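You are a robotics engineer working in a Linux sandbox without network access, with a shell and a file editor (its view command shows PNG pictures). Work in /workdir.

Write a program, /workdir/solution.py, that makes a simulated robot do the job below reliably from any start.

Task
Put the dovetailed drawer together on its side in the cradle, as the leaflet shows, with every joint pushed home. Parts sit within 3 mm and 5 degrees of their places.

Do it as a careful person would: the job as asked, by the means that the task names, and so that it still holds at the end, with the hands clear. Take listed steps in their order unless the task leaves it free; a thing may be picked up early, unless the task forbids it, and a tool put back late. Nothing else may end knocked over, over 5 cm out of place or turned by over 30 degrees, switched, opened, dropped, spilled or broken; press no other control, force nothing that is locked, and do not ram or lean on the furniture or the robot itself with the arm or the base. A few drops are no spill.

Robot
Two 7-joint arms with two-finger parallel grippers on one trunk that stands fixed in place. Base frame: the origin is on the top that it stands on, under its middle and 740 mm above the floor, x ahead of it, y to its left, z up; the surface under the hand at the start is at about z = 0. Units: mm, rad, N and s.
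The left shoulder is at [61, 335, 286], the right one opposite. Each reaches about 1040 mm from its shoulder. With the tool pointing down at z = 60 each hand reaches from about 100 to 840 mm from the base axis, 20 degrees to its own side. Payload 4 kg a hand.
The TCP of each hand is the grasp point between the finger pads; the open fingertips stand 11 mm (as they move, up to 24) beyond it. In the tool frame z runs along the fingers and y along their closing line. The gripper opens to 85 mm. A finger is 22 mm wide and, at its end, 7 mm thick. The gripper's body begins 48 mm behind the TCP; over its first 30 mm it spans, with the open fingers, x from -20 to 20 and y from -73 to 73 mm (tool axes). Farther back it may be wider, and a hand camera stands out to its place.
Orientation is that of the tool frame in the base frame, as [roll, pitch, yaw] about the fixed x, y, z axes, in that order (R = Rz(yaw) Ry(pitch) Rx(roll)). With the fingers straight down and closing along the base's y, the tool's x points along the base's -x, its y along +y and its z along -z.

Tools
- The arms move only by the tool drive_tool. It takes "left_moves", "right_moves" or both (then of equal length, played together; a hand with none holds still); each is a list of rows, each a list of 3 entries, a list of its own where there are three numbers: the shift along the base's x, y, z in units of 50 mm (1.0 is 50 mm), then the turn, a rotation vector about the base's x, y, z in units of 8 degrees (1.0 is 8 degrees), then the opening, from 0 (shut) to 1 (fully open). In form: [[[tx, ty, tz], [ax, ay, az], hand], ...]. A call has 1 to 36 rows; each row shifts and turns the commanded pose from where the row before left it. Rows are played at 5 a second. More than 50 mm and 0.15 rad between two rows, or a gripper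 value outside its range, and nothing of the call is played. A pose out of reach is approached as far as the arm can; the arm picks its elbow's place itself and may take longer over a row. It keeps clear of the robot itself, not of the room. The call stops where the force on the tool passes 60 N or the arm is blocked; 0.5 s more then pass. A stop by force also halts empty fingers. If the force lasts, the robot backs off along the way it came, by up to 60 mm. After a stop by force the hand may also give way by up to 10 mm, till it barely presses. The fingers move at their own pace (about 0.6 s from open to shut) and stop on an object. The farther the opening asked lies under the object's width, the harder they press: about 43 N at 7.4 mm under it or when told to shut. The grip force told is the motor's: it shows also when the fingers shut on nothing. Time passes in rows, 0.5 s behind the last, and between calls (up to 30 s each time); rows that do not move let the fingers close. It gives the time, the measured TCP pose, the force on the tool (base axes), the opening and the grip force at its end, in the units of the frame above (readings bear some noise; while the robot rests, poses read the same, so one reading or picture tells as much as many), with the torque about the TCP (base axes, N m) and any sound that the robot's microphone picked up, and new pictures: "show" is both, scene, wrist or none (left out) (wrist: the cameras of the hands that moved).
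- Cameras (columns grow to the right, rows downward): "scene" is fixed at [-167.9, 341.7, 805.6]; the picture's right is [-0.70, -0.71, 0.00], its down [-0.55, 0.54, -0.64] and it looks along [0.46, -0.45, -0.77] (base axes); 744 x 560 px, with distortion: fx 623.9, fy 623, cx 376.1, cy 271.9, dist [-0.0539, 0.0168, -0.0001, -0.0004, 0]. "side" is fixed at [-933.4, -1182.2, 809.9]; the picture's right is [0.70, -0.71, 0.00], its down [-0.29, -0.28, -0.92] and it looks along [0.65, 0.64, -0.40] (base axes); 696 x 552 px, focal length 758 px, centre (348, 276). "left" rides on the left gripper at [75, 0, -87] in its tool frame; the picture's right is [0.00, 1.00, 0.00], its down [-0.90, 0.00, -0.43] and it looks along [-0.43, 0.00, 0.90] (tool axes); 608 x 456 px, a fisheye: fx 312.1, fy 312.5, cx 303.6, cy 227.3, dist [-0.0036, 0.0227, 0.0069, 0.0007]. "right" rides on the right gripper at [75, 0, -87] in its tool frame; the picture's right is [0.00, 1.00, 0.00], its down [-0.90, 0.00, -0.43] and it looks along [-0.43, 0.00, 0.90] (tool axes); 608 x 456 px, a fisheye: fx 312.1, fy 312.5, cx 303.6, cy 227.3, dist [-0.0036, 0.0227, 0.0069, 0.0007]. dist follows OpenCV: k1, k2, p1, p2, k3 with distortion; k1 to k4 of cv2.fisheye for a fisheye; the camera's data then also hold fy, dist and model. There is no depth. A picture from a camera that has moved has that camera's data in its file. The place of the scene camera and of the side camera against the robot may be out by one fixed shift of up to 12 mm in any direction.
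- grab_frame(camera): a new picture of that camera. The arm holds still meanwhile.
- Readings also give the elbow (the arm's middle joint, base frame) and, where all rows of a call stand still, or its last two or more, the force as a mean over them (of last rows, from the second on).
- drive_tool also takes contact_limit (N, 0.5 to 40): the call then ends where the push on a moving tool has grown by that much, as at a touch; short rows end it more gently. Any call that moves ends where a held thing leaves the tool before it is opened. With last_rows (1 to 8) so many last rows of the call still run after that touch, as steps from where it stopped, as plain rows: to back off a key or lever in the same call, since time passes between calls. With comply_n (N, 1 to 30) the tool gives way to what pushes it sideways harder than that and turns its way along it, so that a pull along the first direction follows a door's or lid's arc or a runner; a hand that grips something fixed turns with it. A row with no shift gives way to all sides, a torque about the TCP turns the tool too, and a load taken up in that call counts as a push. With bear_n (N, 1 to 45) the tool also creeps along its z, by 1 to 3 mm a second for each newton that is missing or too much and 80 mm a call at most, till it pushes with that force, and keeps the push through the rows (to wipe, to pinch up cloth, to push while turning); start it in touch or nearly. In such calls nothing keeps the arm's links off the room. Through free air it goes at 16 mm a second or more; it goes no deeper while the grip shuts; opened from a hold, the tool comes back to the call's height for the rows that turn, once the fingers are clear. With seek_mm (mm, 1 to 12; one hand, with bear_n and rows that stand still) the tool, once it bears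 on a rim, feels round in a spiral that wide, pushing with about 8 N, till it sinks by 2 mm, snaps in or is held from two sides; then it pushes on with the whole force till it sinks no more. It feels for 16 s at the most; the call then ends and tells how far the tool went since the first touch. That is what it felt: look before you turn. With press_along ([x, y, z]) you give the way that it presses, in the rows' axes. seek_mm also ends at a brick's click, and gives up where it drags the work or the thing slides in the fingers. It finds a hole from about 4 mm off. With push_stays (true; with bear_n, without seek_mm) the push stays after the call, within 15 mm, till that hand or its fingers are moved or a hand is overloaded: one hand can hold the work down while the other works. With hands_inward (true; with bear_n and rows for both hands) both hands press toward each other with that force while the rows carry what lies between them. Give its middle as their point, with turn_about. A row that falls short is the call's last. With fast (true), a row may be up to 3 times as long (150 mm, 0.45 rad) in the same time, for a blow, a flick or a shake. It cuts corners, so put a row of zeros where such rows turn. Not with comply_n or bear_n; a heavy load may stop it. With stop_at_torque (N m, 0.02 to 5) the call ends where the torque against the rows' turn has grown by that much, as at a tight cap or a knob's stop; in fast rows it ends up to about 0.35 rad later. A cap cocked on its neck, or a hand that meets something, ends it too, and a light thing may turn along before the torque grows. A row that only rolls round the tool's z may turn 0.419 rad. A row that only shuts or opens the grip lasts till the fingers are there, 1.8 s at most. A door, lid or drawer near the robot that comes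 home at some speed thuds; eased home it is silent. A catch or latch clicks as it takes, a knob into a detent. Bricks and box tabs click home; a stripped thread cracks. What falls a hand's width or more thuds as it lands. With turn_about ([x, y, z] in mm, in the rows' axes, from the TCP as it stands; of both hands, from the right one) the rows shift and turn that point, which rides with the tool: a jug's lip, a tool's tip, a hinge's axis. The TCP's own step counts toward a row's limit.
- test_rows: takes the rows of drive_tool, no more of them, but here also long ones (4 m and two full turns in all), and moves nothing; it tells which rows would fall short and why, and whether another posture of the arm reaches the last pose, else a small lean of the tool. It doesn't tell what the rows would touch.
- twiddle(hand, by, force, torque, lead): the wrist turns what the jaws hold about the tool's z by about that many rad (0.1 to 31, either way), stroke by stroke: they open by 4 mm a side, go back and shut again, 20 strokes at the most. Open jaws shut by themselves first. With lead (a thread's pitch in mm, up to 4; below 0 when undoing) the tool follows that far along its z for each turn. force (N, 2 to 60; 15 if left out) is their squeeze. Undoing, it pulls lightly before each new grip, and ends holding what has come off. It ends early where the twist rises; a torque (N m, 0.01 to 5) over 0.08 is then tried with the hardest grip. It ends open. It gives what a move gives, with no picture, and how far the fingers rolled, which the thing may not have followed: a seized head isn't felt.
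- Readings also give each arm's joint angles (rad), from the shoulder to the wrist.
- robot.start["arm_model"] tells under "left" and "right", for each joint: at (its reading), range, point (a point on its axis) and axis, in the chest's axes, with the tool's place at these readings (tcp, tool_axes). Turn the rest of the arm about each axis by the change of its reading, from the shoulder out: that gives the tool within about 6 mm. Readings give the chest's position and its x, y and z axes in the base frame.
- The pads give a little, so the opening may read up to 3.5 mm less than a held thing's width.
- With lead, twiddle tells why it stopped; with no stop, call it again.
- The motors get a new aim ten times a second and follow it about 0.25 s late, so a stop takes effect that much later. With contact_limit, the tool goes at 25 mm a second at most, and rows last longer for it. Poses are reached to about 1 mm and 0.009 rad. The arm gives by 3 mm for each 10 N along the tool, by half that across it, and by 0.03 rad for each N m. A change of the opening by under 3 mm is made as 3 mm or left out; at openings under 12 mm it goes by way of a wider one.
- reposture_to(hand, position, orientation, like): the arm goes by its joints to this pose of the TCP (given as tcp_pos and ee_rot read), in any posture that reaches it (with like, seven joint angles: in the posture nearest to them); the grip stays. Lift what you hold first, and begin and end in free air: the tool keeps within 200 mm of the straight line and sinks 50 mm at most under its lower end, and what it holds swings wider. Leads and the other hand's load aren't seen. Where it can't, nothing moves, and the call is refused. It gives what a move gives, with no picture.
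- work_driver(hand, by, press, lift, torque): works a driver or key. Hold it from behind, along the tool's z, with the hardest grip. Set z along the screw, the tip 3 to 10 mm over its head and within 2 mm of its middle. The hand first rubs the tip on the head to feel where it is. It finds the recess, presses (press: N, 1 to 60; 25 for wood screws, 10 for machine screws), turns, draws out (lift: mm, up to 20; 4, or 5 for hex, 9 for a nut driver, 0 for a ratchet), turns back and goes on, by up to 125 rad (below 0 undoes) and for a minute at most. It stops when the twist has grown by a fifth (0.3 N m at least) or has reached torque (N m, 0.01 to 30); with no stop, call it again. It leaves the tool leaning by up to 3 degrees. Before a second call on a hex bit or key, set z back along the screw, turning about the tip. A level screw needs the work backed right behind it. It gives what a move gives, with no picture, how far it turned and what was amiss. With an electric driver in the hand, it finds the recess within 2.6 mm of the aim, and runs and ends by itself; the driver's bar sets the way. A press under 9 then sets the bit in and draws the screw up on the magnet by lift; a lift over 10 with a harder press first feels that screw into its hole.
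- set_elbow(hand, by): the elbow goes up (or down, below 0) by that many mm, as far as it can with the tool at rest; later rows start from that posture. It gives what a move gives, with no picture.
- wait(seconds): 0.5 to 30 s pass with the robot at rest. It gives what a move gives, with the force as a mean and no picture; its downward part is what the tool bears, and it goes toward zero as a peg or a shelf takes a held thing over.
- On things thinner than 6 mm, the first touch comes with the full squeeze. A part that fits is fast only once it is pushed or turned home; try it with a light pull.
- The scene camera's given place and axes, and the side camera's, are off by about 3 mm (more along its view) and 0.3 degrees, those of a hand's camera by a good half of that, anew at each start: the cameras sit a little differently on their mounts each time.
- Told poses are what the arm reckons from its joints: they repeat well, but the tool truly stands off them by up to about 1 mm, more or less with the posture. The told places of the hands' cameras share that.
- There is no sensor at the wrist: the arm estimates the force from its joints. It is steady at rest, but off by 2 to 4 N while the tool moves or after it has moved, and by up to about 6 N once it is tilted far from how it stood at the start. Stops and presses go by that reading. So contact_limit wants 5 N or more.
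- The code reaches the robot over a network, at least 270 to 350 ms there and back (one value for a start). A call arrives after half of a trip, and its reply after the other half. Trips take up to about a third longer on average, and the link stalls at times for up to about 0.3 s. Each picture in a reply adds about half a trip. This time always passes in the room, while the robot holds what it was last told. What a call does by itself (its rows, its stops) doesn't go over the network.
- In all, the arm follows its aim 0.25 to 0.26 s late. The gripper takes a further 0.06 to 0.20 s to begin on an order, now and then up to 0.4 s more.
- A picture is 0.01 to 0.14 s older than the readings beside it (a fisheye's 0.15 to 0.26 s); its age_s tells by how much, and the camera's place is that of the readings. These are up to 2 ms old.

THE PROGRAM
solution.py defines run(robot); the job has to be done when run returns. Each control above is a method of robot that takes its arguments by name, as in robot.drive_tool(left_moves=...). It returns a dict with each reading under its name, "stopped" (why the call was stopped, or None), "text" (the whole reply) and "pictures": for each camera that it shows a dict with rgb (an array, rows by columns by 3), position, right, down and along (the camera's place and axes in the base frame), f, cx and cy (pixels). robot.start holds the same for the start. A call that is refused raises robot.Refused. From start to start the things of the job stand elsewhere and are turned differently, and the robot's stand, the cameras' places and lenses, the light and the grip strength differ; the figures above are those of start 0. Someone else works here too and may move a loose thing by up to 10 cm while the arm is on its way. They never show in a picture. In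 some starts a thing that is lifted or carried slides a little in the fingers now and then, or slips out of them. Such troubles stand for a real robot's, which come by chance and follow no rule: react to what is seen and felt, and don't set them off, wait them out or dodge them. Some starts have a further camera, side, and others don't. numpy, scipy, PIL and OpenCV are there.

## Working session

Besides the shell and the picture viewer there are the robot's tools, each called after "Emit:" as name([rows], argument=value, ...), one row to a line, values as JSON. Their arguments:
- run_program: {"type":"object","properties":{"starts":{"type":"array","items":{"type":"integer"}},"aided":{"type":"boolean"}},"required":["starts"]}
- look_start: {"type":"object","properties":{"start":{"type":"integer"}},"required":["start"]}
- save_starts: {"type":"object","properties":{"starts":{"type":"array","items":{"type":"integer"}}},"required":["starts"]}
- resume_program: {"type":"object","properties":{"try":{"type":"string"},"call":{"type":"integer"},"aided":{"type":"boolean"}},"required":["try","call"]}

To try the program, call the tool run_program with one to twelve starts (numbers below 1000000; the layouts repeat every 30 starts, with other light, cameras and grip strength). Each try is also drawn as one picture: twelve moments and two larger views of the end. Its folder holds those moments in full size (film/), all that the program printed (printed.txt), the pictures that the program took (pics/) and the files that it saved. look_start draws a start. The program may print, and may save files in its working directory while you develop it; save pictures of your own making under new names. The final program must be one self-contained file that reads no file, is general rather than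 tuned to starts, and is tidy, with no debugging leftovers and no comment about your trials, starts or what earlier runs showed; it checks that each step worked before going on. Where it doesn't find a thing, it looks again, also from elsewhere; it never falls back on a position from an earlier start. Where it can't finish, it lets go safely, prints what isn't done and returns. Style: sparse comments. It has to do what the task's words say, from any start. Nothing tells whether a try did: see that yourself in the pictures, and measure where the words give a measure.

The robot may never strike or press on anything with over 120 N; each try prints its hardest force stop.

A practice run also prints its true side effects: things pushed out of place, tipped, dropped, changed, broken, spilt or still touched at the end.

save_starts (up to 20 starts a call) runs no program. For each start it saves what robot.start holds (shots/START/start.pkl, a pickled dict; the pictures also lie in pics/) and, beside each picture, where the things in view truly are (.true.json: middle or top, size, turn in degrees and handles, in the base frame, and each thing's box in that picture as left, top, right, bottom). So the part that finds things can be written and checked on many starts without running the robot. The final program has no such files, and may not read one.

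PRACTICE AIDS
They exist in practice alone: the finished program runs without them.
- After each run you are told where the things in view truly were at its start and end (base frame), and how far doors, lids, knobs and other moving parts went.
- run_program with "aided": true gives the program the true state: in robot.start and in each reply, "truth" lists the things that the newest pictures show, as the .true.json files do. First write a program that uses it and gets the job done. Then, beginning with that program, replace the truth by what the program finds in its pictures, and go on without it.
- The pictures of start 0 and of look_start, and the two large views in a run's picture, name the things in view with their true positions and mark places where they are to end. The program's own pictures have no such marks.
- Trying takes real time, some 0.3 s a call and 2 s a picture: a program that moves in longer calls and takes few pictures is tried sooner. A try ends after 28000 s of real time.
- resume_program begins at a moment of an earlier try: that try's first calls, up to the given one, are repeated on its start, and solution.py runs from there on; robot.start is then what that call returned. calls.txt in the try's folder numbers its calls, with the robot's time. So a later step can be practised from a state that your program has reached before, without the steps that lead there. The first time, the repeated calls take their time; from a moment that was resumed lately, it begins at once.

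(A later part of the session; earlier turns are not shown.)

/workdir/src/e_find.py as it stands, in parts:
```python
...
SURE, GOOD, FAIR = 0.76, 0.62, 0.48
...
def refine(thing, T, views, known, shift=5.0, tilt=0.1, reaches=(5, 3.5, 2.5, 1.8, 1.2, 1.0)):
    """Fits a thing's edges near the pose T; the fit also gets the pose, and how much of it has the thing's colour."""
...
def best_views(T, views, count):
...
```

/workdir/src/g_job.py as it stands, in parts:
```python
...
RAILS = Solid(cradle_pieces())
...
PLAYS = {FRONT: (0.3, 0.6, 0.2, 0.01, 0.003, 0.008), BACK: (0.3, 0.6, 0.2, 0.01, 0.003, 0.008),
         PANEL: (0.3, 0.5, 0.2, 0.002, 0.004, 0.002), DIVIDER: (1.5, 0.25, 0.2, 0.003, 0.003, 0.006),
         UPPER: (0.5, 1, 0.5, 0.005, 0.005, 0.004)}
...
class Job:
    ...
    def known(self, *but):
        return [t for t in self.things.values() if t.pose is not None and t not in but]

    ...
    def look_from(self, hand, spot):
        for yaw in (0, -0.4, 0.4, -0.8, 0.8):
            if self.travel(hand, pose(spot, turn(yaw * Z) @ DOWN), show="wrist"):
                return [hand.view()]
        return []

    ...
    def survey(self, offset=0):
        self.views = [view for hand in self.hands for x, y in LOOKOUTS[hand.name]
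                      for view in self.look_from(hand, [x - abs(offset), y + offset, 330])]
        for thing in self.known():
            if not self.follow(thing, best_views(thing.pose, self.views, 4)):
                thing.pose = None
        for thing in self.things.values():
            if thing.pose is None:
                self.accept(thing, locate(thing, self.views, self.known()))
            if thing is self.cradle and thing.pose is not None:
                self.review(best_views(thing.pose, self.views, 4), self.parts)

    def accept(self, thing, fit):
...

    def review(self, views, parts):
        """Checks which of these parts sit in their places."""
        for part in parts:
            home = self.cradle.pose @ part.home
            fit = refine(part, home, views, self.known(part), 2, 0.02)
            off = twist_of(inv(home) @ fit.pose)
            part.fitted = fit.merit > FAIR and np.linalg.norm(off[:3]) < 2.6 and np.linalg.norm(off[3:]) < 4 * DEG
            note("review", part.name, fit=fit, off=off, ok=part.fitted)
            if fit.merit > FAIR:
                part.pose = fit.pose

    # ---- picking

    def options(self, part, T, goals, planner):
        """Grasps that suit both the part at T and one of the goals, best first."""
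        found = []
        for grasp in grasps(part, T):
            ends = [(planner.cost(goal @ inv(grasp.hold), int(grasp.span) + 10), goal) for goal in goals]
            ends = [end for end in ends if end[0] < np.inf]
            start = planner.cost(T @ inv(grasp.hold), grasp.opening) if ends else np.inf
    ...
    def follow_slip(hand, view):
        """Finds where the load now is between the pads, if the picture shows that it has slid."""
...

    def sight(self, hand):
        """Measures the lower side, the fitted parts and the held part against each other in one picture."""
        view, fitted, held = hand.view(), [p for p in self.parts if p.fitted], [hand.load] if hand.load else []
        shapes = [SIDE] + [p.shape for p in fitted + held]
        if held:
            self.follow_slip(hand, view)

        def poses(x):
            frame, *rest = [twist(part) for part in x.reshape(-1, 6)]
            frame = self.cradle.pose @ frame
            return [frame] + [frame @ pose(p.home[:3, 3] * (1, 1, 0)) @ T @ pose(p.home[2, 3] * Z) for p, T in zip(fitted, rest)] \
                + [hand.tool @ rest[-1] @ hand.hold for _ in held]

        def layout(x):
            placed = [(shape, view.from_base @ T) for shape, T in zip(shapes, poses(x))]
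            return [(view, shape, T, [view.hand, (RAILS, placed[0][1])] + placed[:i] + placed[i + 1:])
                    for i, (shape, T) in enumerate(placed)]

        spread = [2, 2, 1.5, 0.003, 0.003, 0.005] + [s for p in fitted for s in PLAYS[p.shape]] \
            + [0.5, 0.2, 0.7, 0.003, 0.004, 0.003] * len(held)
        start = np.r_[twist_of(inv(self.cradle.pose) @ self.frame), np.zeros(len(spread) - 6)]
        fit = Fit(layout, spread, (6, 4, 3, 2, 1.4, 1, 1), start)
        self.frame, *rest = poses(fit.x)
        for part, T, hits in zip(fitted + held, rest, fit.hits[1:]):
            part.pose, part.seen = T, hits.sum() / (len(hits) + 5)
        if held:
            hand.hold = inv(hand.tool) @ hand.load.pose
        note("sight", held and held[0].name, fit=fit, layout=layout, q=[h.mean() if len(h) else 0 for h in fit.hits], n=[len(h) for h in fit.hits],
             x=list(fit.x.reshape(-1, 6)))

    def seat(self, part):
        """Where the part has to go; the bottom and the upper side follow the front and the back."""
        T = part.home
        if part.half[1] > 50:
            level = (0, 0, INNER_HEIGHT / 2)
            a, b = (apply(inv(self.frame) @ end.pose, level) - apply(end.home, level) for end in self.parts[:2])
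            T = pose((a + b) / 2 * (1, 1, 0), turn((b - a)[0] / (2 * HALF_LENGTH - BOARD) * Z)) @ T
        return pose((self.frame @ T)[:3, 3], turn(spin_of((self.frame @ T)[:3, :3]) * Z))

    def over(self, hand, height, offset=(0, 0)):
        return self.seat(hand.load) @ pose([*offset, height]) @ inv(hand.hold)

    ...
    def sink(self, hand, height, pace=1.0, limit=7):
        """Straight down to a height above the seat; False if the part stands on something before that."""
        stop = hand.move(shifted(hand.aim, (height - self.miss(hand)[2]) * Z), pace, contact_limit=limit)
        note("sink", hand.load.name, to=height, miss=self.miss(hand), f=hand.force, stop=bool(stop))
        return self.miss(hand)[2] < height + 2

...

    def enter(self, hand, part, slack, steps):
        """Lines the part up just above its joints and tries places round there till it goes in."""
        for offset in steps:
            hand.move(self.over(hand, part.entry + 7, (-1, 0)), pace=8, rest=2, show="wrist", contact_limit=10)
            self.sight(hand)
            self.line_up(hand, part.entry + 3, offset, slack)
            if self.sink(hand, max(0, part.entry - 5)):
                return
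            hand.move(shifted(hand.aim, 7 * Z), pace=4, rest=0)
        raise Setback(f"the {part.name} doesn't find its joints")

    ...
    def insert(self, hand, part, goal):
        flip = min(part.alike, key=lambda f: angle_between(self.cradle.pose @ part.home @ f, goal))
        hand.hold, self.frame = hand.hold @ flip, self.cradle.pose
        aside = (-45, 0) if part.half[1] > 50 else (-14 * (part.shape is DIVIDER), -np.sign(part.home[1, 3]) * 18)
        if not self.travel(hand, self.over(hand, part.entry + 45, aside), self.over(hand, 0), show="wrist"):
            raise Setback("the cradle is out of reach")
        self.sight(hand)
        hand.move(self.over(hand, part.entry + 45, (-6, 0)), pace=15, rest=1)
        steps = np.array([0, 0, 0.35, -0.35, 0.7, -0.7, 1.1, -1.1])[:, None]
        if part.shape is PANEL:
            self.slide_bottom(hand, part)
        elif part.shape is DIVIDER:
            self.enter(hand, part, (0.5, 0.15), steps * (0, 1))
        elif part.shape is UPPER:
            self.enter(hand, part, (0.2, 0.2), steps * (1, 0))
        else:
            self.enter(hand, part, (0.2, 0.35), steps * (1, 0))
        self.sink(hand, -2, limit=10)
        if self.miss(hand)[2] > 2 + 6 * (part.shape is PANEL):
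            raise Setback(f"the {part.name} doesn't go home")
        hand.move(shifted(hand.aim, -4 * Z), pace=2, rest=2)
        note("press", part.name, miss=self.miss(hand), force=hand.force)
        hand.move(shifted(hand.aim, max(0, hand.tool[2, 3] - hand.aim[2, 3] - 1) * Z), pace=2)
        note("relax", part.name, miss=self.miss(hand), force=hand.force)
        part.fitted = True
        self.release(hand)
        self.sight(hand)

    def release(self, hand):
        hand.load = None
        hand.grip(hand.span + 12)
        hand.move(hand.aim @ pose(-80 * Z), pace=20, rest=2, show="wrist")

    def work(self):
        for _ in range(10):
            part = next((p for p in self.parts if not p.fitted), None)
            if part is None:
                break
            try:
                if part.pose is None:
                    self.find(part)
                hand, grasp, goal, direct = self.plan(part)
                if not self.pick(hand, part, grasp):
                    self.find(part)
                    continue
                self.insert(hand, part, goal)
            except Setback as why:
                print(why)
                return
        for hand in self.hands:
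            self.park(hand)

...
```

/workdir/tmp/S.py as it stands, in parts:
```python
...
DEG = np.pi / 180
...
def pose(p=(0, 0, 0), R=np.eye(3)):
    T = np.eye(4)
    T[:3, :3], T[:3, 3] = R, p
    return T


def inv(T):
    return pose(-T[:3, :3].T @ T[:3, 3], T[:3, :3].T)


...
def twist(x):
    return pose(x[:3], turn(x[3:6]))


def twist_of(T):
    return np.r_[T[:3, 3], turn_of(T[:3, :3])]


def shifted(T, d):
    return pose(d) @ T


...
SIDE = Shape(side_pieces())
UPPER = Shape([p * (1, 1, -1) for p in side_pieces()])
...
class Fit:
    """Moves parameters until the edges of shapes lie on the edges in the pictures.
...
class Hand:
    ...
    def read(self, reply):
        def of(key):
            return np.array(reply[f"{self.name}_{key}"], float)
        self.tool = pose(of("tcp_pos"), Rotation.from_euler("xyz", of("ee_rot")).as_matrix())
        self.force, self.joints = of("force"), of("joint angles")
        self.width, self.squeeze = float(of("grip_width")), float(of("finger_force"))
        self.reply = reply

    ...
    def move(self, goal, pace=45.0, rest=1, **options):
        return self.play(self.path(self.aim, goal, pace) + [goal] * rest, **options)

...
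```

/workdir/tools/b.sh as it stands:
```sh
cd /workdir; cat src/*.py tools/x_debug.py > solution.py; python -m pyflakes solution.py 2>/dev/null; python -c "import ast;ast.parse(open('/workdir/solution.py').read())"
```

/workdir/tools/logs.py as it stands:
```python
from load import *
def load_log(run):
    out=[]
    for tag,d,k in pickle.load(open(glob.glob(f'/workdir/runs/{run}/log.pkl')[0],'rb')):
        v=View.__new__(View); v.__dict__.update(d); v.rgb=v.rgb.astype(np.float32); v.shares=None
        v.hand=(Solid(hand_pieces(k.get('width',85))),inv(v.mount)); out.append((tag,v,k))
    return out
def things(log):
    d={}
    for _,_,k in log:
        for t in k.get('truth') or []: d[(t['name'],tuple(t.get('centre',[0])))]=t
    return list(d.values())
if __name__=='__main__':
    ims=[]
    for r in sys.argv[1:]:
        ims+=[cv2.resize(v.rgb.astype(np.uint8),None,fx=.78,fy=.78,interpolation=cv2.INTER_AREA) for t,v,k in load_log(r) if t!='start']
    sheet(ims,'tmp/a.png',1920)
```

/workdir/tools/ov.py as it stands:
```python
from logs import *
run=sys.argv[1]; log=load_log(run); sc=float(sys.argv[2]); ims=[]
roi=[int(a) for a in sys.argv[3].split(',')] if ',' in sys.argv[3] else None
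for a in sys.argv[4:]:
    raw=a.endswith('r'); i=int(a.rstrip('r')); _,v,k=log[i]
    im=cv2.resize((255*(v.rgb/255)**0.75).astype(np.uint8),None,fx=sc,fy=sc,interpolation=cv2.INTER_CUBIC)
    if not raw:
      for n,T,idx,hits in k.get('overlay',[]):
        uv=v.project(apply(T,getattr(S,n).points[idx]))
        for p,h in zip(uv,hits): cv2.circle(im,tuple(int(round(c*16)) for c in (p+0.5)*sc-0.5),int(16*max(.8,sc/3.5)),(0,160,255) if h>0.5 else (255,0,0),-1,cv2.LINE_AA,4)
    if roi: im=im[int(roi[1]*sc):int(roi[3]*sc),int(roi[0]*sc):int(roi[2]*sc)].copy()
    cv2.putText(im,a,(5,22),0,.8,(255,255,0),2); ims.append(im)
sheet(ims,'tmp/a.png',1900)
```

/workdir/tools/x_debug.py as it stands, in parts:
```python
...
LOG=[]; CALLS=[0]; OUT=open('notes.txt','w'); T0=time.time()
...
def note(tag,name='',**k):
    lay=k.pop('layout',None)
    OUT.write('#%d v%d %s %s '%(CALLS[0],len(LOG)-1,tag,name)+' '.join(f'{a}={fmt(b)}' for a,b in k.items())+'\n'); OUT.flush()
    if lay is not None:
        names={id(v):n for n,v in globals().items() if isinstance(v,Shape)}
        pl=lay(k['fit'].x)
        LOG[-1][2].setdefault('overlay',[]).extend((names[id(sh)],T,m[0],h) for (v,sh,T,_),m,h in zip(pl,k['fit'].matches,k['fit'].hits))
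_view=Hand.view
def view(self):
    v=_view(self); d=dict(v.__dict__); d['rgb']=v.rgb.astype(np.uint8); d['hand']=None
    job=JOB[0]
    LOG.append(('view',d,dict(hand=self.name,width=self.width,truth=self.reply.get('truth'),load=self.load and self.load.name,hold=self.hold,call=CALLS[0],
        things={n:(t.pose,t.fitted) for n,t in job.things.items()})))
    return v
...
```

```bash
cd /workdir; grep -v -E "accept|travel" runs/021_start69/notes.txt | cut -c1-175
```

```text
#0 v-1 plan bottom hand=right cost=1.85 span=4.00 start=[337.84 -225.63 99.66 | -49 4 -226] end=[289.21 -30.28 112.31 | 0 -3 -1570]
#7 v0 approach bottom off=[-0.20 -0.04 1.63 | -2 -9 -1]
#8 v1 approach bottom off=[-0.05 -0.07 -1.03 | -0 0 1]
#11 v1 grip bottom width=4.00 squeeze=40.00 force=[0.5 0.  0.4]
#15 v2 slip bottom firm=q0.54 n82 x=[-0.4  -0.43  1.2 ] best=q0.58 n82 bx=[-0.58  0.29 31.78] moved=False
#15 v2 sight bottom fit=q0.81 n1024 q=(0.87 0.78 0.81 0.63) n=(441 244 257 82) x=([-2.60 2.11 0.24 | 2 3 0] [0.10 -0.15 0.04 | 10 1 -3] [0.04 -0.05 0.01 | -4 2 4] [-0.35 -0.08
#17 v3 slip bottom firm=q0.60 n82 x=[-0.02 -0.44  1.45] best=q0.64 n82 bx=[-0.21  0.78 45.01] moved=False
#17 v3 sight bottom fit=q0.77 n654 q=(0.81 0.81 0.76 0.66) n=(297 190 85 82) x=([-2.25 1.11 -1.57 | 1 1 2] [0.18 0.71 -0.03 | 4 1 5] [-0.06 -0.20 -0.00 | 4 0 1] [0.02 -0.02 -0
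#19 v3 land  tries=2 miss=[0.23 0.48 0.54]
#19 v3 lined bottom miss=[-1.44 -0.50 115.50 | 0 -2 -1]
#20 v3 sink bottom to=98 miss=[-1.14 0.30 97.80 | 0 -2 -1] f=[ 0.4  0.5 -0.6] stop=False
#21 v3 sway bottom to=88 miss=[-0.15 0.03 90.00 | -9 -4 1] f=[0.  1.3 3.4] stop=False
#22 v4 slip bottom firm=q0.67 n82 x=[-0.   -0.34  0.77] best=q0.71 n82 bx=[-0.42 -0.14 60.44] moved=False
#22 v4 sight bottom fit=q0.80 n621 q=(0.88 0.75 0.81 0.73) n=(299 198 42 82) x=([-2.17 1.80 -0.44 | 1 2 2] [0.21 0.03 0.01 | 3 1 12] [0.14 -0.36 -0.00 | 5 1 1] [0.04 0.02 -0.1
#23 v4 sink bottom to=10 miss=[0.16 -0.16 8.95 | -6 -4 1] f=[1.2 1.6 3.2] stop=False
#24 v4 sway bottom to=-1 miss=[0.56 0.04 1.26 | -11 -4 1] f=[0.2 0.6 4.3] stop=False
#25 v4 sway bottom to=-1 miss=[-0.44 -0.06 -1.05 | 1 -4 -0] f=[ 1.   0.1 -0.4] stop=False
#26 v4 sink bottom to=-2 miss=[-0.43 0.10 -1.35 | 5 -2 -1] f=[ 0.5 -0.4  1.7] stop=False
#27 v4 press bottom miss=[0.27 0.23 -1.94 | 13 -2 1] force=[-0.4 -2.4  8.3]
#28 v4 relax bottom miss=[0.18 0.81 -1.75 | 10 -2 1] force=[-0.4 -0.5  3. ]
#30 v5 sight [] fit=q0.80 n834 q=(0.84 0.74 0.72 0.90) n=(310 221 130 173) x=([-1.86 1.77 -0.38 | -1 2 1] [0.15 -0.24 0.02 | 7 1 8] [0.05 0.01 0.00 | -1 1 -1] [-0.02 0.36 0.01
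#30 v5 plan first divider hand=left cost=2.47 span=8.00 start=[295.86 207.26 101.21 | -4 -1 -1506] end=[263.60 -2.60 111.77 | -1 -2 1]
#36 v6 approach first divider off=[0.60 0.26 1.24 | 4 -3 -5]
#37 v7 approach first divider off=[-0.52 -0.25 -0.97 | -6 2 4]
#40 v7 grip first divider width=8.00 squeeze=43.70 force=[ 1.  -0.2  1.9]
#44 v8 slip first divider firm=q0.84 n121 x=[ 0.15 -0.21 -2.28] best=q0.83 n123 bx=[ 0.63 -1.03 -5.44] moved=False
#44 v8 sight first divider fit=q0.80 n965 q=(0.79 0.85 0.75 0.80 0.93) n=(231 281 263 69 121) x=([-0.60 -0.49 -1.21 | -2 -0 -4] [0.13 0.20 -0.01 | -0 1 -1] [0.24 0.20 0.04 | -
#46 v9 slip first divider firm=q0.88 n121 x=[ 0.11 -0.17 -0.16] best=q0.88 n121 bx=[ 0.28 -0.45 -1.17] moved=False
#46 v9 sight first divider fit=q0.80 n799 q=(0.81 0.88 0.71 0.73 0.95) n=(172 212 260 34 121) x=([-0.62 -0.58 -1.15 | -1 -0 -1] [0.33 0.26 -0.01 | -1 1 3] [0.29 -0.00 -0.03 | 
#53 v9 land  tries=7 miss=[0.27 0.02 0.09]
#53 v9 lined first divider miss=[-0.31 0.00 7.37 | -0 -1 -1]
#54 v9 sink first divider to=0 miss=[-0.21 0.30 0.27 | -0 -1 -1] f=[0.  0.2 0.5] stop=False
#55 v9 sink first divider to=-2 miss=[-0.23 0.29 0.17 | 2 -3 -1] f=[-0.8  0.9  5.2] stop=False
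#56 v9 press first divider miss=[-0.07 -0.03 0.07 | 4 -2 -1] force=[-1.7  2.4 14.3]
#57 v9 relax first divider miss=[0.03 0.09 0.27 | 2 -2 -1] force=[-0.3  0.7  3.4]
#59 v10 sight [] fit=q0.83 n1043 q=(0.84 0.84 0.82 0.83 0.89) n=(172 301 266 156 148) x=([-0.69 -0.32 -1.71 | -1 1 -2] [0.14 0.09 -0.02 | 0 1 -2] [-0.07 -0.13 -0.07 | -2 0 -9]
#59 v10 plan second divider hand=left cost=2.16 span=8.00 start=[345.83 210.25 100.98 | -20 8 -1514] end=[263.63 -58.00 111.85 | -1 -2 1]
#62 v11 approach second divider off=[-1.35 0.86 1.97 | 16 7 1]
#63 v12 approach second divider off=[0.50 0.05 -1.06 | 2 -1 3]
#66 v12 grip second divider width=8.00 squeeze=43.30 force=[ 1.1 -0.6  1. ]
#70 v13 slip second divider firm=q0.81 n121 x=[-0.3  -0.13 -4.63] best=q0.81 n121 bx=[ 0.02 -0.68 -7.01] moved=False
#70 v13 sight second divider fit=q0.80 n1101 q=(0.74 0.86 0.70 0.84 0.87 0.91) n=(164 291 251 78 196 121) x=([-1.52 0.56 -2.04 | 1 1 -3] [0.20 -0.07 0.00 | -2 1 0] [0.21 0.03 
#72 v14 slip second divider firm=q0.86 n121 x=[ 0.02  0.09 -0.33] best=q0.86 n121 bx=[-0.    0.14 -0.26] moved=False
#72 v14 sight second divider fit=q0.83 n927 q=(0.78 0.84 0.73 0.96 0.89 0.94) n=(122 290 183 36 175 121) x=([-0.84 -0.47 -1.05 | 1 0 -1] [0.22 0.10 0.02 | -1 1 -0] [0.20 0.10 
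#79 v14 land  tries=7 miss=[0.58 0.09 0.38]
#79 v14 lined second divider miss=[0.73 -0.03 7.62 | -1 3 -1]
#80 v14 sink second divider to=0 miss=[0.53 0.07 0.32 | -1 3 -1] f=[ 0.1 -0.1  1.2] stop=False
#81 v14 sink second divider to=-2 miss=[0.61 -0.05 0.22 | 1 1 -1] f=[-0.4  0.7  5.2] stop=False
#82 v14 press second divider miss=[0.44 -0.60 -0.08 | 2 -2 1] force=[-1.5  2.4 13.3]
#83 v14 relax second divider miss=[0.65 -0.12 0.12 | -3 -0 -1] force=[1.1 0.1 3.6]
#85 v15 sight [] fit=q0.83 n1175 q=(0.92 0.84 0.80 0.83 0.82 0.86) n=(96 299 267 156 201 156) x=([-0.49 -0.22 -1.69 | 1 -0 -0] [0.06 -0.02 -0.03 | -3 1 -1] [0.00 0.01 -0.02 | 
#85 v15 plan upper side hand=right cost=7.91 span=56.00 start=[370.95 -461.48 26.99 | -126 -173 -645] end=[270.19 -84.25 140.61 | -205 -208 -1561]
#91 v16 approach upper side off=[0.47 -0.02 0.11 | 9 1 -0]
#92 v17 approach upper side off=[0.02 -0.00 -0.16 | -2 -4 -1]
#95 v17 grip upper side width=56.00 squeeze=43.60 force=[1.6 0.9 0.2]
#101 v18 slip upper side firm=q0.79 n183 x=[-0.31  0.13  1.15] best=q0.79 n183 bx=[-0.47  0.23  2.04] moved=False
#101 v18 sight upper side fit=q0.84 n425 q=(0 0 0.78 0.90 0.46 0.78 0.92) n=(0 0 67 132 20 19 187) x=([-2.31 1.70 0.17 | -1 -1 0] [0.00 0.00 0.00 | 0 0 0] [-0.05 0.14 -0.02 | 
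#103 v19 slip upper side firm=q0.86 n187 x=[-0.27  0.16  0.68] best=q0.86 n187 bx=[-0.37  0.23  1.26] moved=False
#103 v19 sight upper side fit=q0.86 n187 q=(0 0 0 0 0 0 0.91) n=(0 0 0 0 0 0 187) x=([0.00 0.00 0.00 | 0 0 0] [0.00 0.00 0.00 | 0 0 0] [0.00 0.00 0.00 | 0 0 0] [0.00 0.00 0.00
#117 v19 land  tries=14 miss=[0.07 0.05 0.21]
#117 v19 lined upper side miss=[-0.06 -0.03 14.47 | -1 -3 -0]
#118 v19 sink upper side to=6.50 miss=[0.33 0.48 11.05 | 6 -1 1] f=[0.1 0.7 1.1] stop=True
#120 v20 slip upper side firm=q0.87 n187 x=[-0.08  0.08  0.05] best=q0.87 n187 bx=[-0.11  0.1   0.23] moved=False
#120 v20 sight upper side fit=q0.87 n187 q=(0 0 0 0 0 0 0.91) n=(0 0 0 0 0 0 187) x=([0.00 0.00 0.00 | 0 0 0] [0.00 0.00 0.00 | 0 0 0] [0.00 0.00 0.00 | 0 0 0] [0.00 0.00 0.00
#131 v20 land  tries=11 miss=[0.12 0.05 0.56]
#131 v20 lined upper side miss=[-0.05 -0.02 14.12 | -1 -2 1]
#132 v20 sink upper side to=6.50 miss=[-0.29 0.78 10.94 | 5 -2 -0] f=[1.3 0.1 0.6] stop=True
#134 v21 slip upper side firm=q0.87 n187 x=[-0.05  0.03  0.09] best=q0.87 n187 bx=[-0.06  0.04  0.19] moved=False
#134 v21 sight upper side fit=q0.87 n187 q=(0 0 0 0 0 0 0.92) n=(0 0 0 0 0 0 187) x=([0.00 0.00 0.00 | 0 0 0] [0.00 0.00 0.00 | 0 0 0] [0.00 0.00 0.00 | 0 0 0] [0.00 0.00 0.00
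#144 v21 land  tries=10 miss=[0.18 0.22 1.03]
#144 v21 lined upper side miss=[0.36 -0.21 14.78 | 8 -1 -2]
#145 v21 sink upper side to=6.50 miss=[0.66 0.45 10.98 | 6 0 -2] f=[0.  0.8 0.2] stop=True
#147 v22 slip upper side firm=q0.87 n187 x=[-0.03 -0.02 -1.15] best=q0.87 n187 bx=[-0.02 -0.03 -1.28] moved=False
#147 v22 sight upper side fit=q0.87 n187 q=(0 0 0 0 0 0 0.92) n=(0 0 0 0 0 0 187) x=([0.00 0.00 0.00 | 0 0 0] [0.00 0.00 0.00 | 0 0 0] [0.00 0.00 0.00 | 0 0 0] [0.00 0.00 0.00
#160 v22 land  tries=13 miss=[0.29 0.13 0.57]
#160 v22 lined upper side miss=[-0.43 0.08 14.17 | -2 -1 -2]
#161 v22 sink upper side to=6.50 miss=[-0.63 -0.12 6.87 | -2 -1 -2] f=[ 0.8 -0.4  0.3] stop=False
#162 v22 sink upper side to=-2 miss=[-0.79 -0.00 -0.56 | 5 1 0] f=[-0.7  0.2  3.3] stop=False
#163 v22 press upper side miss=[-0.60 0.60 -0.96 | 5 3 -0] force=[-2.  -0.8 13.7]
#164 v22 relax upper side miss=[-0.69 0.40 -0.86 | 5 1 0] force=[-0.3 -0.2  4. ]
#166 v23 sight [] fit=q0.86 n263 q=(0 0 0.85 0 0 0 0.90) n=(0 0 45 0 0 0 218) x=([-1.45 1.84 -0.22 | -0 0 -0] [0.00 0.00 0.00 | 0 0 0] [-0.08 0.11 0.00 | -4 -1 3] [0.00 0.00 0
```

View /workdir/runs/021_start69/film.png

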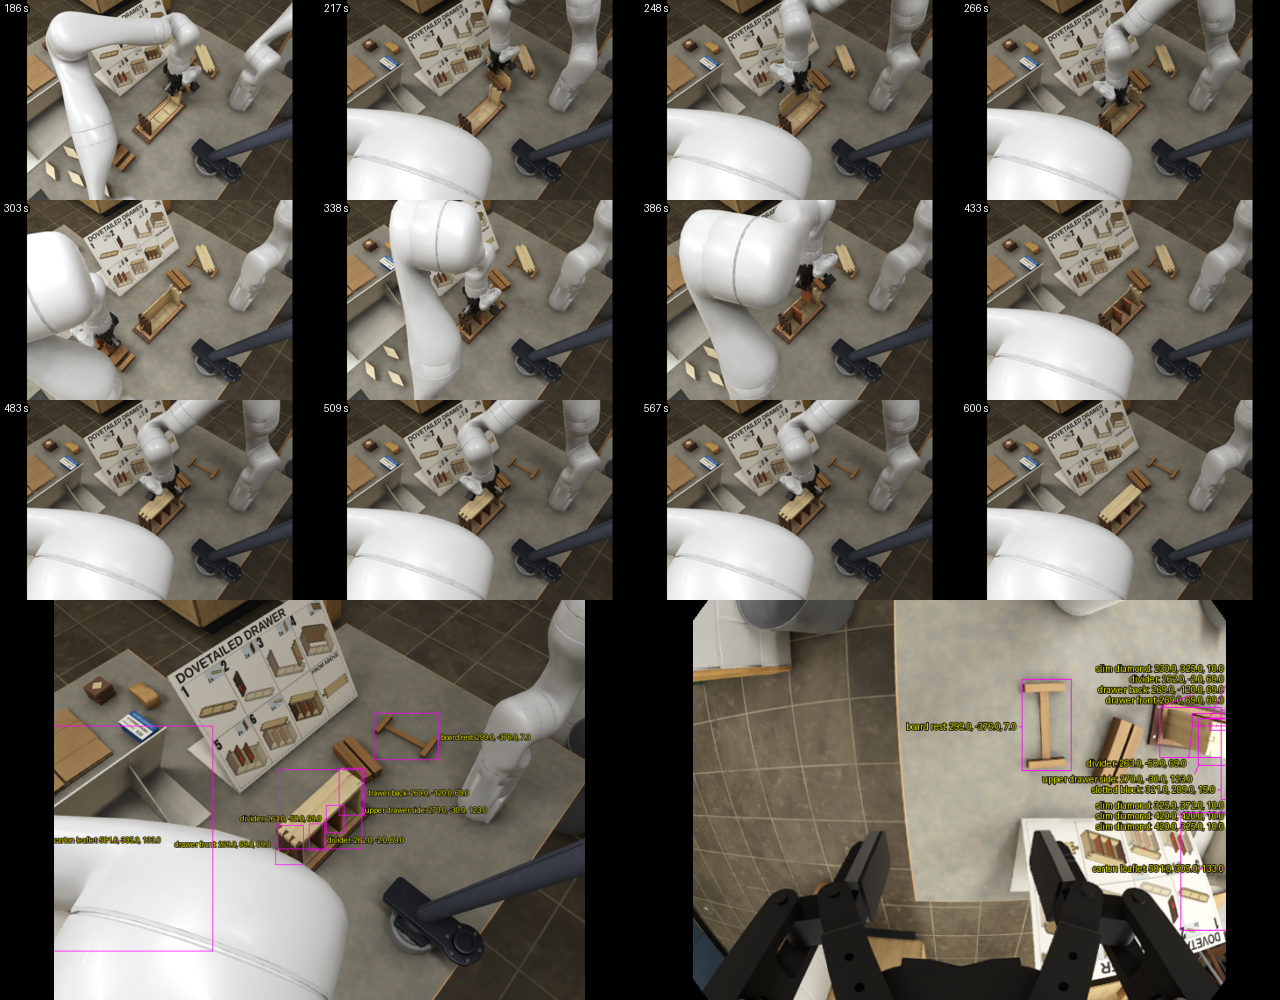

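```bash
cd /workdir; python tools/ov.py 021_start69 1.5 - 15 18 19 23
```

```text
(no output)
```

View /workdir/tmp/a.png

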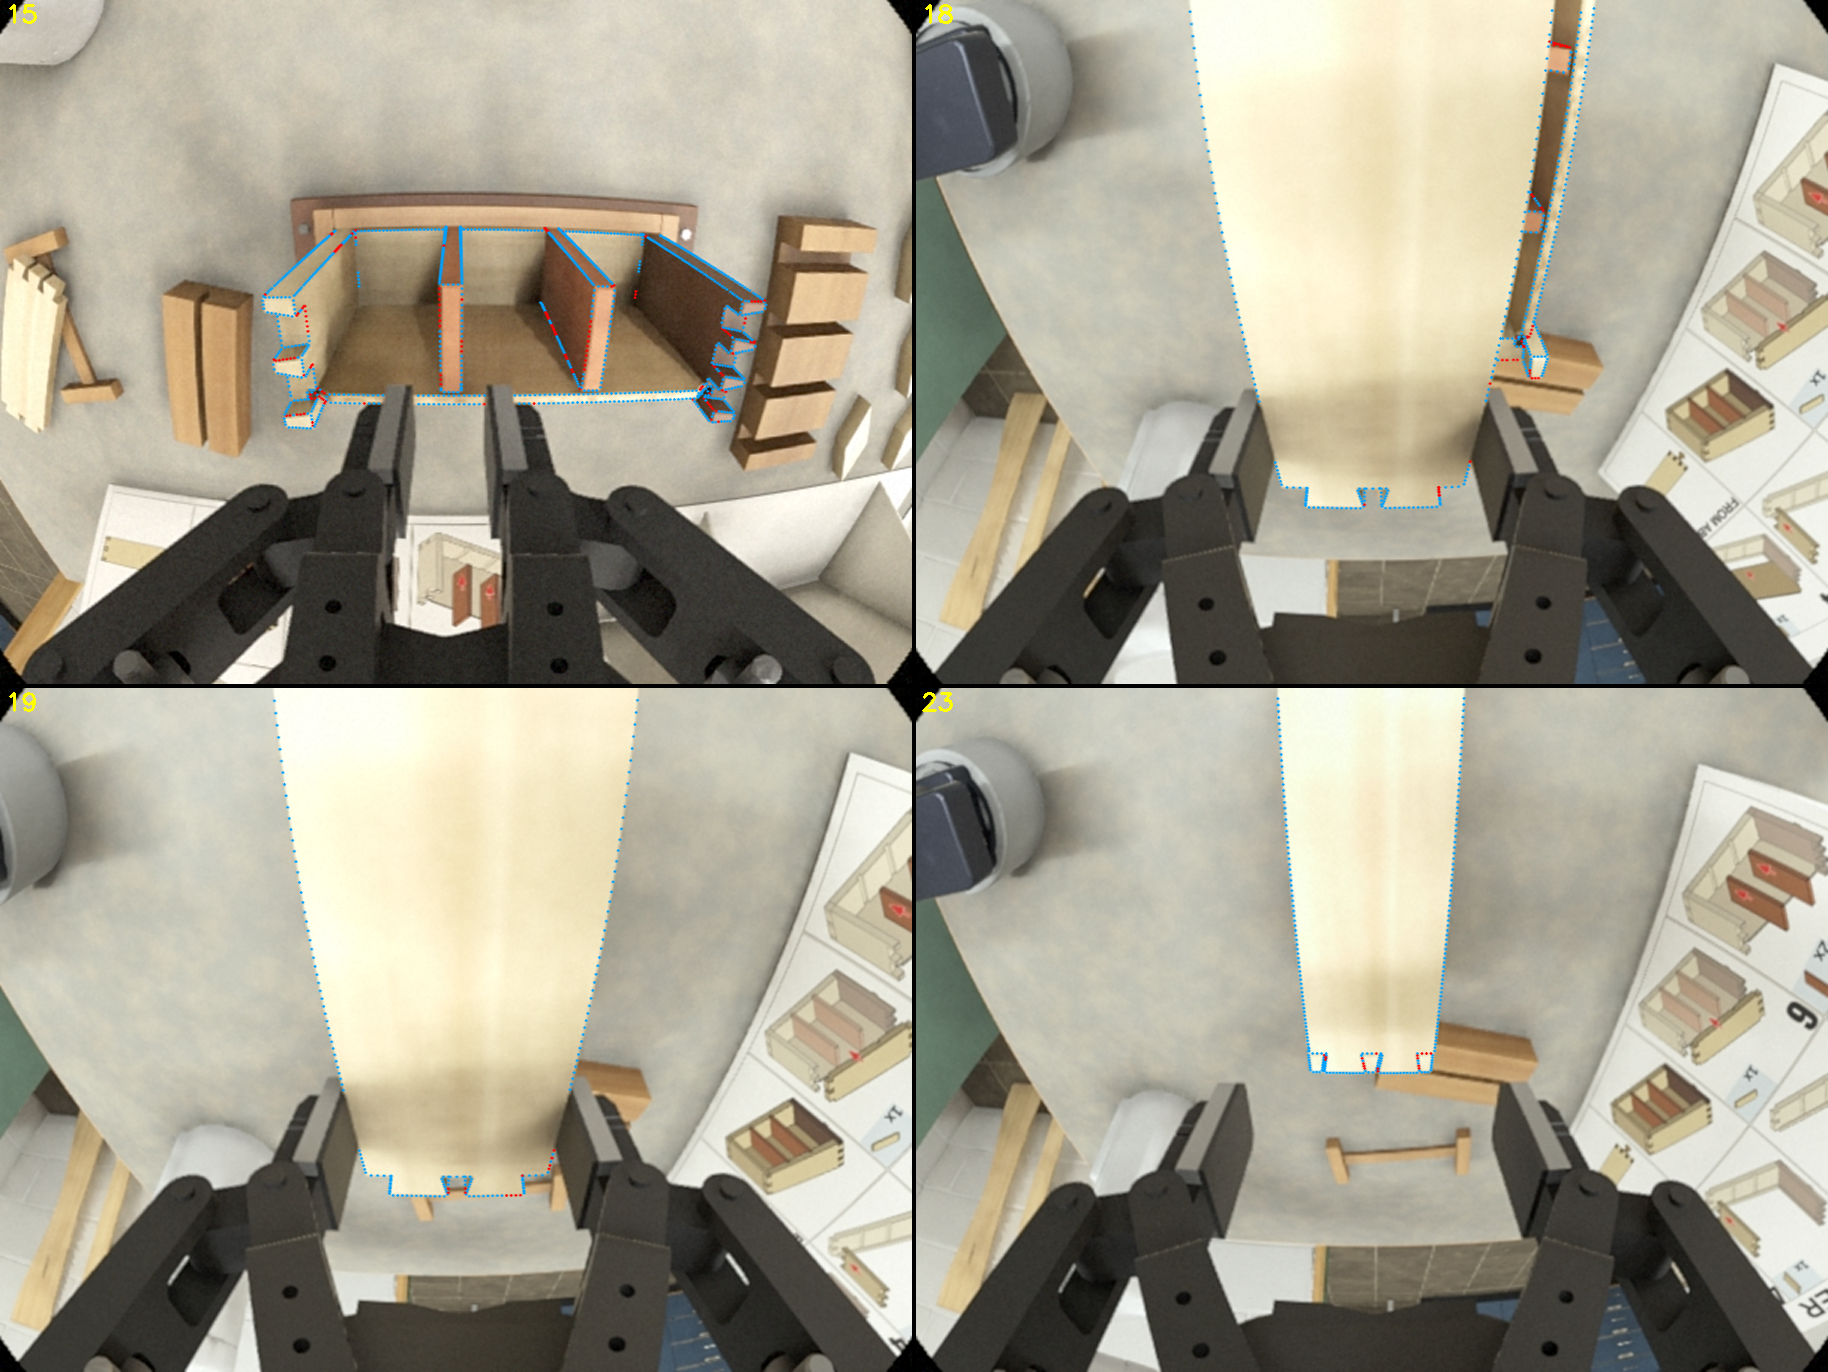

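```bash
cd /workdir; python - <<'EOF'
s=open('src/g_job.py').read()
old=s[s.index("    def sight(self"):s.index("    def seat(self")]
new='''    def sight(self, hand, views):
        """Measures the lower side, the fitted parts and the held part against each other."""
        fitted, held = [p for p in self.parts if p.fitted], [hand.load] if hand.load else []
        shapes = [SIDE] + [p.shape for p in fitted + held]
        if held:
            self.follow_slip(hand, views[-1])

        def poses(x, tool):
            frame, *rest = [twist(part) for part in x.reshape(-1, 6)]
            frame = self.cradle.pose @ frame
            feet = [frame @ pose(p.home[:3, 3] * (1, 1, 0)) @ T for p, T in zip(fitted, rest)]
            return [frame] + [T @ pose(p.home[2, 3] * Z) for p, T in zip(fitted, feet)] + [tool @ rest[-1] @ hand.hold for _ in held]

        def layout(x):
            scenes = [(view, [(shape, view.from_base @ T) for shape, T in zip(shapes, poses(x, view.tool))]) for view in views]
            return [(view, shape, T, [view.hand, (RAILS, placed[0][1])] + placed[:i] + placed[i + 1:])
                    for view, placed in scenes for i, (shape, T) in enumerate(placed)]

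        spread = [2, 2, 1.5, 0.003, 0.003, 0.005] + [s for p in fitted for s in PLAYS[p.shape]] \\
            + [0.5, 0.2, 0.7, 0.003, 0.004, 0.003] * len(held)
        start = np.r_[twist_of(inv(self.cradle.pose) @ self.frame), np.zeros(len(spread) - 6)]
        fit = Fit(layout, spread, (6, 4, 3, 2, 1.4, 1, 1), start)
        self.frame, *rest = poses(fit.x, hand.tool)
        for part, T in zip(fitted + held, rest):
            part.pose = T
        if held:
            hand.hold = inv(hand.tool) @ hand.load.pose
        note("sight", held and held[0].name, fit=fit, layout=layout, q=[h.mean() if len(h) else 0 for h in fit.hits], n=[len(h) for h in fit.hits],
             x=list(fit.x.reshape(-1, 6)))

'''
s=s.replace(old,new)
old=s[s.index("    def review(self"):s.index("    # ---- picking")]
new='''    def review(self, hand):
        """Looks into the drawer from its open side, and notes which parts aren't in their places."""
        x, y = self.cradle.pose[:2, 3]
        views = [view for dy in (-45, 45) for view in self.look_from(hand, [x - 45, y + dy, 230])]
        self.sight(hand, views)
        for part in [p for p in self.parts if p.fitted]:
            home = self.frame @ part.home
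            fit = max((refine(part, shifted(home, up * Z), views, self.known(part), 1.5, 0.03) for up in (0, 4.3, 11)),
                      key=lambda f: f.evidence)
            off = twist_of(inv(home) @ fit.pose)
            ok = fit.merit > FAIR and np.linalg.norm(off[:3]) < 2.4 and np.linalg.norm(off[3:]) < 3 * DEG
            note("review", part.name, fit=fit, off=off, ok=ok)

'''
s=s.replace(old,new)
s=s.replace('''            if thing is self.cradle and thing.pose is not None:
                self.review(best_views(thing.pose, self.views, 4), self.parts)
''','')
s=s.replace('''    def enter(self, hand, part, slack, steps):
        """Lines the part up just above its joints and tries places round there till it goes in."""
        for offset in steps:
            hand.move(self.over(hand, part.entry + 7, (-1, 0)), pace=8, rest=2, show="wrist", contact_limit=10)
            self.sight(hand)
''','''    def look_past(self, hand, part):
        """The upper side hides its joints from the camera, so these are looked at from beside."""
        camera, views = inv(hand.hold) @ hand.mount, []
        eye, ray = camera[:3, 3], camera[:3, :3] @ (0, -0.2, 1)
        seen = eye[1] - ray[1] * eye[2] / min(ray[2], -0.5)
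        for end in self.parts[:2]:
            hand.move(self.over(hand, part.entry + 16, (-66, end.home[1, 3] - seen)), pace=25, rest=2, show="wrist")
            views.append(hand.view())
        self.sight(hand, views)
        hand.move(self.over(hand, part.entry + 16), pace=25)
        return views

    def enter(self, hand, part, slack, steps):
        """Lines the part up just above its joints and tries places round there till it goes in."""
        for attempt, offset in enumerate(steps):
            if attempt % 3 == 0:
                views = self.look_past(hand, part) if part.shape is UPPER else []
            hand.move(self.over(hand, part.entry + 7, (-1, 0)), pace=8, rest=2, show="wrist", contact_limit=10)
            self.sight(hand, views + [hand.view()])
''')
s=s.replace("self.sight(hand)\n        self.line_up","self.sight(hand, [hand.view()])\n        self.line_up")
s=s.replace("        self.sight(hand)\n        self.sink(hand, 10","        self.sight(hand, [hand.view()])\n        self.sink(hand, 10")
s=s.replace("        self.sight(hand)\n        hand.move(self.over(hand, part.entry + 45, (-6","        self.sight(hand, [hand.view()])\n        hand.move(self.over(hand, part.entry + 45, (-6")
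s=s.replace("        self.release(hand)\n        self.sight(hand)","        self.release(hand)\n        self.review(hand)")
s=s.replace('pace=20, rest=2, show="wrist")\n\n    def work','pace=20)\n\n    def work')
s=s.replace("self.enter(hand, part, (0.2, 0.2), steps * (1, 0))","self.enter(hand, part, (0.25, 0.35), [(0, 0), (0, 0), (-0.5, 0), (0, 0), (0.5, 0), (0, -0.7), (0, 0.7), (-1, 0), (1, 0)])")
s=s.replace('''                print(why)
                return
''','''                print(why)
                return
''')
assert "self.sight(hand)" not in s
open('src/g_job.py','w').write(s)
s=open('tools/x_debug.py').read()
s=s.replace("""        LOG[-1][2].setdefault('overlay',[]).extend((names[id(sh)],T,m[0],h) for (v,sh,T,_),m,h in zip(pl,k['fit'].matches,k['fit'].hits))""",
"""        for v,_,_,_ in pl: LOG[v.index][2]['overlay']=[]
        for (v,sh,T,_),m,h in zip(pl,k['fit'].matches,k['fit'].hits): LOG[v.index][2]['overlay'].append((names[id(sh)],T,m[0],h))""")
s=s.replace("v=_view(self); d=","v=_view(self); v.index=len(LOG); d=")
open('tools/x_debug.py','w').write(s)
EOF
bash tools/b.sh
```

```text
(no output)
```

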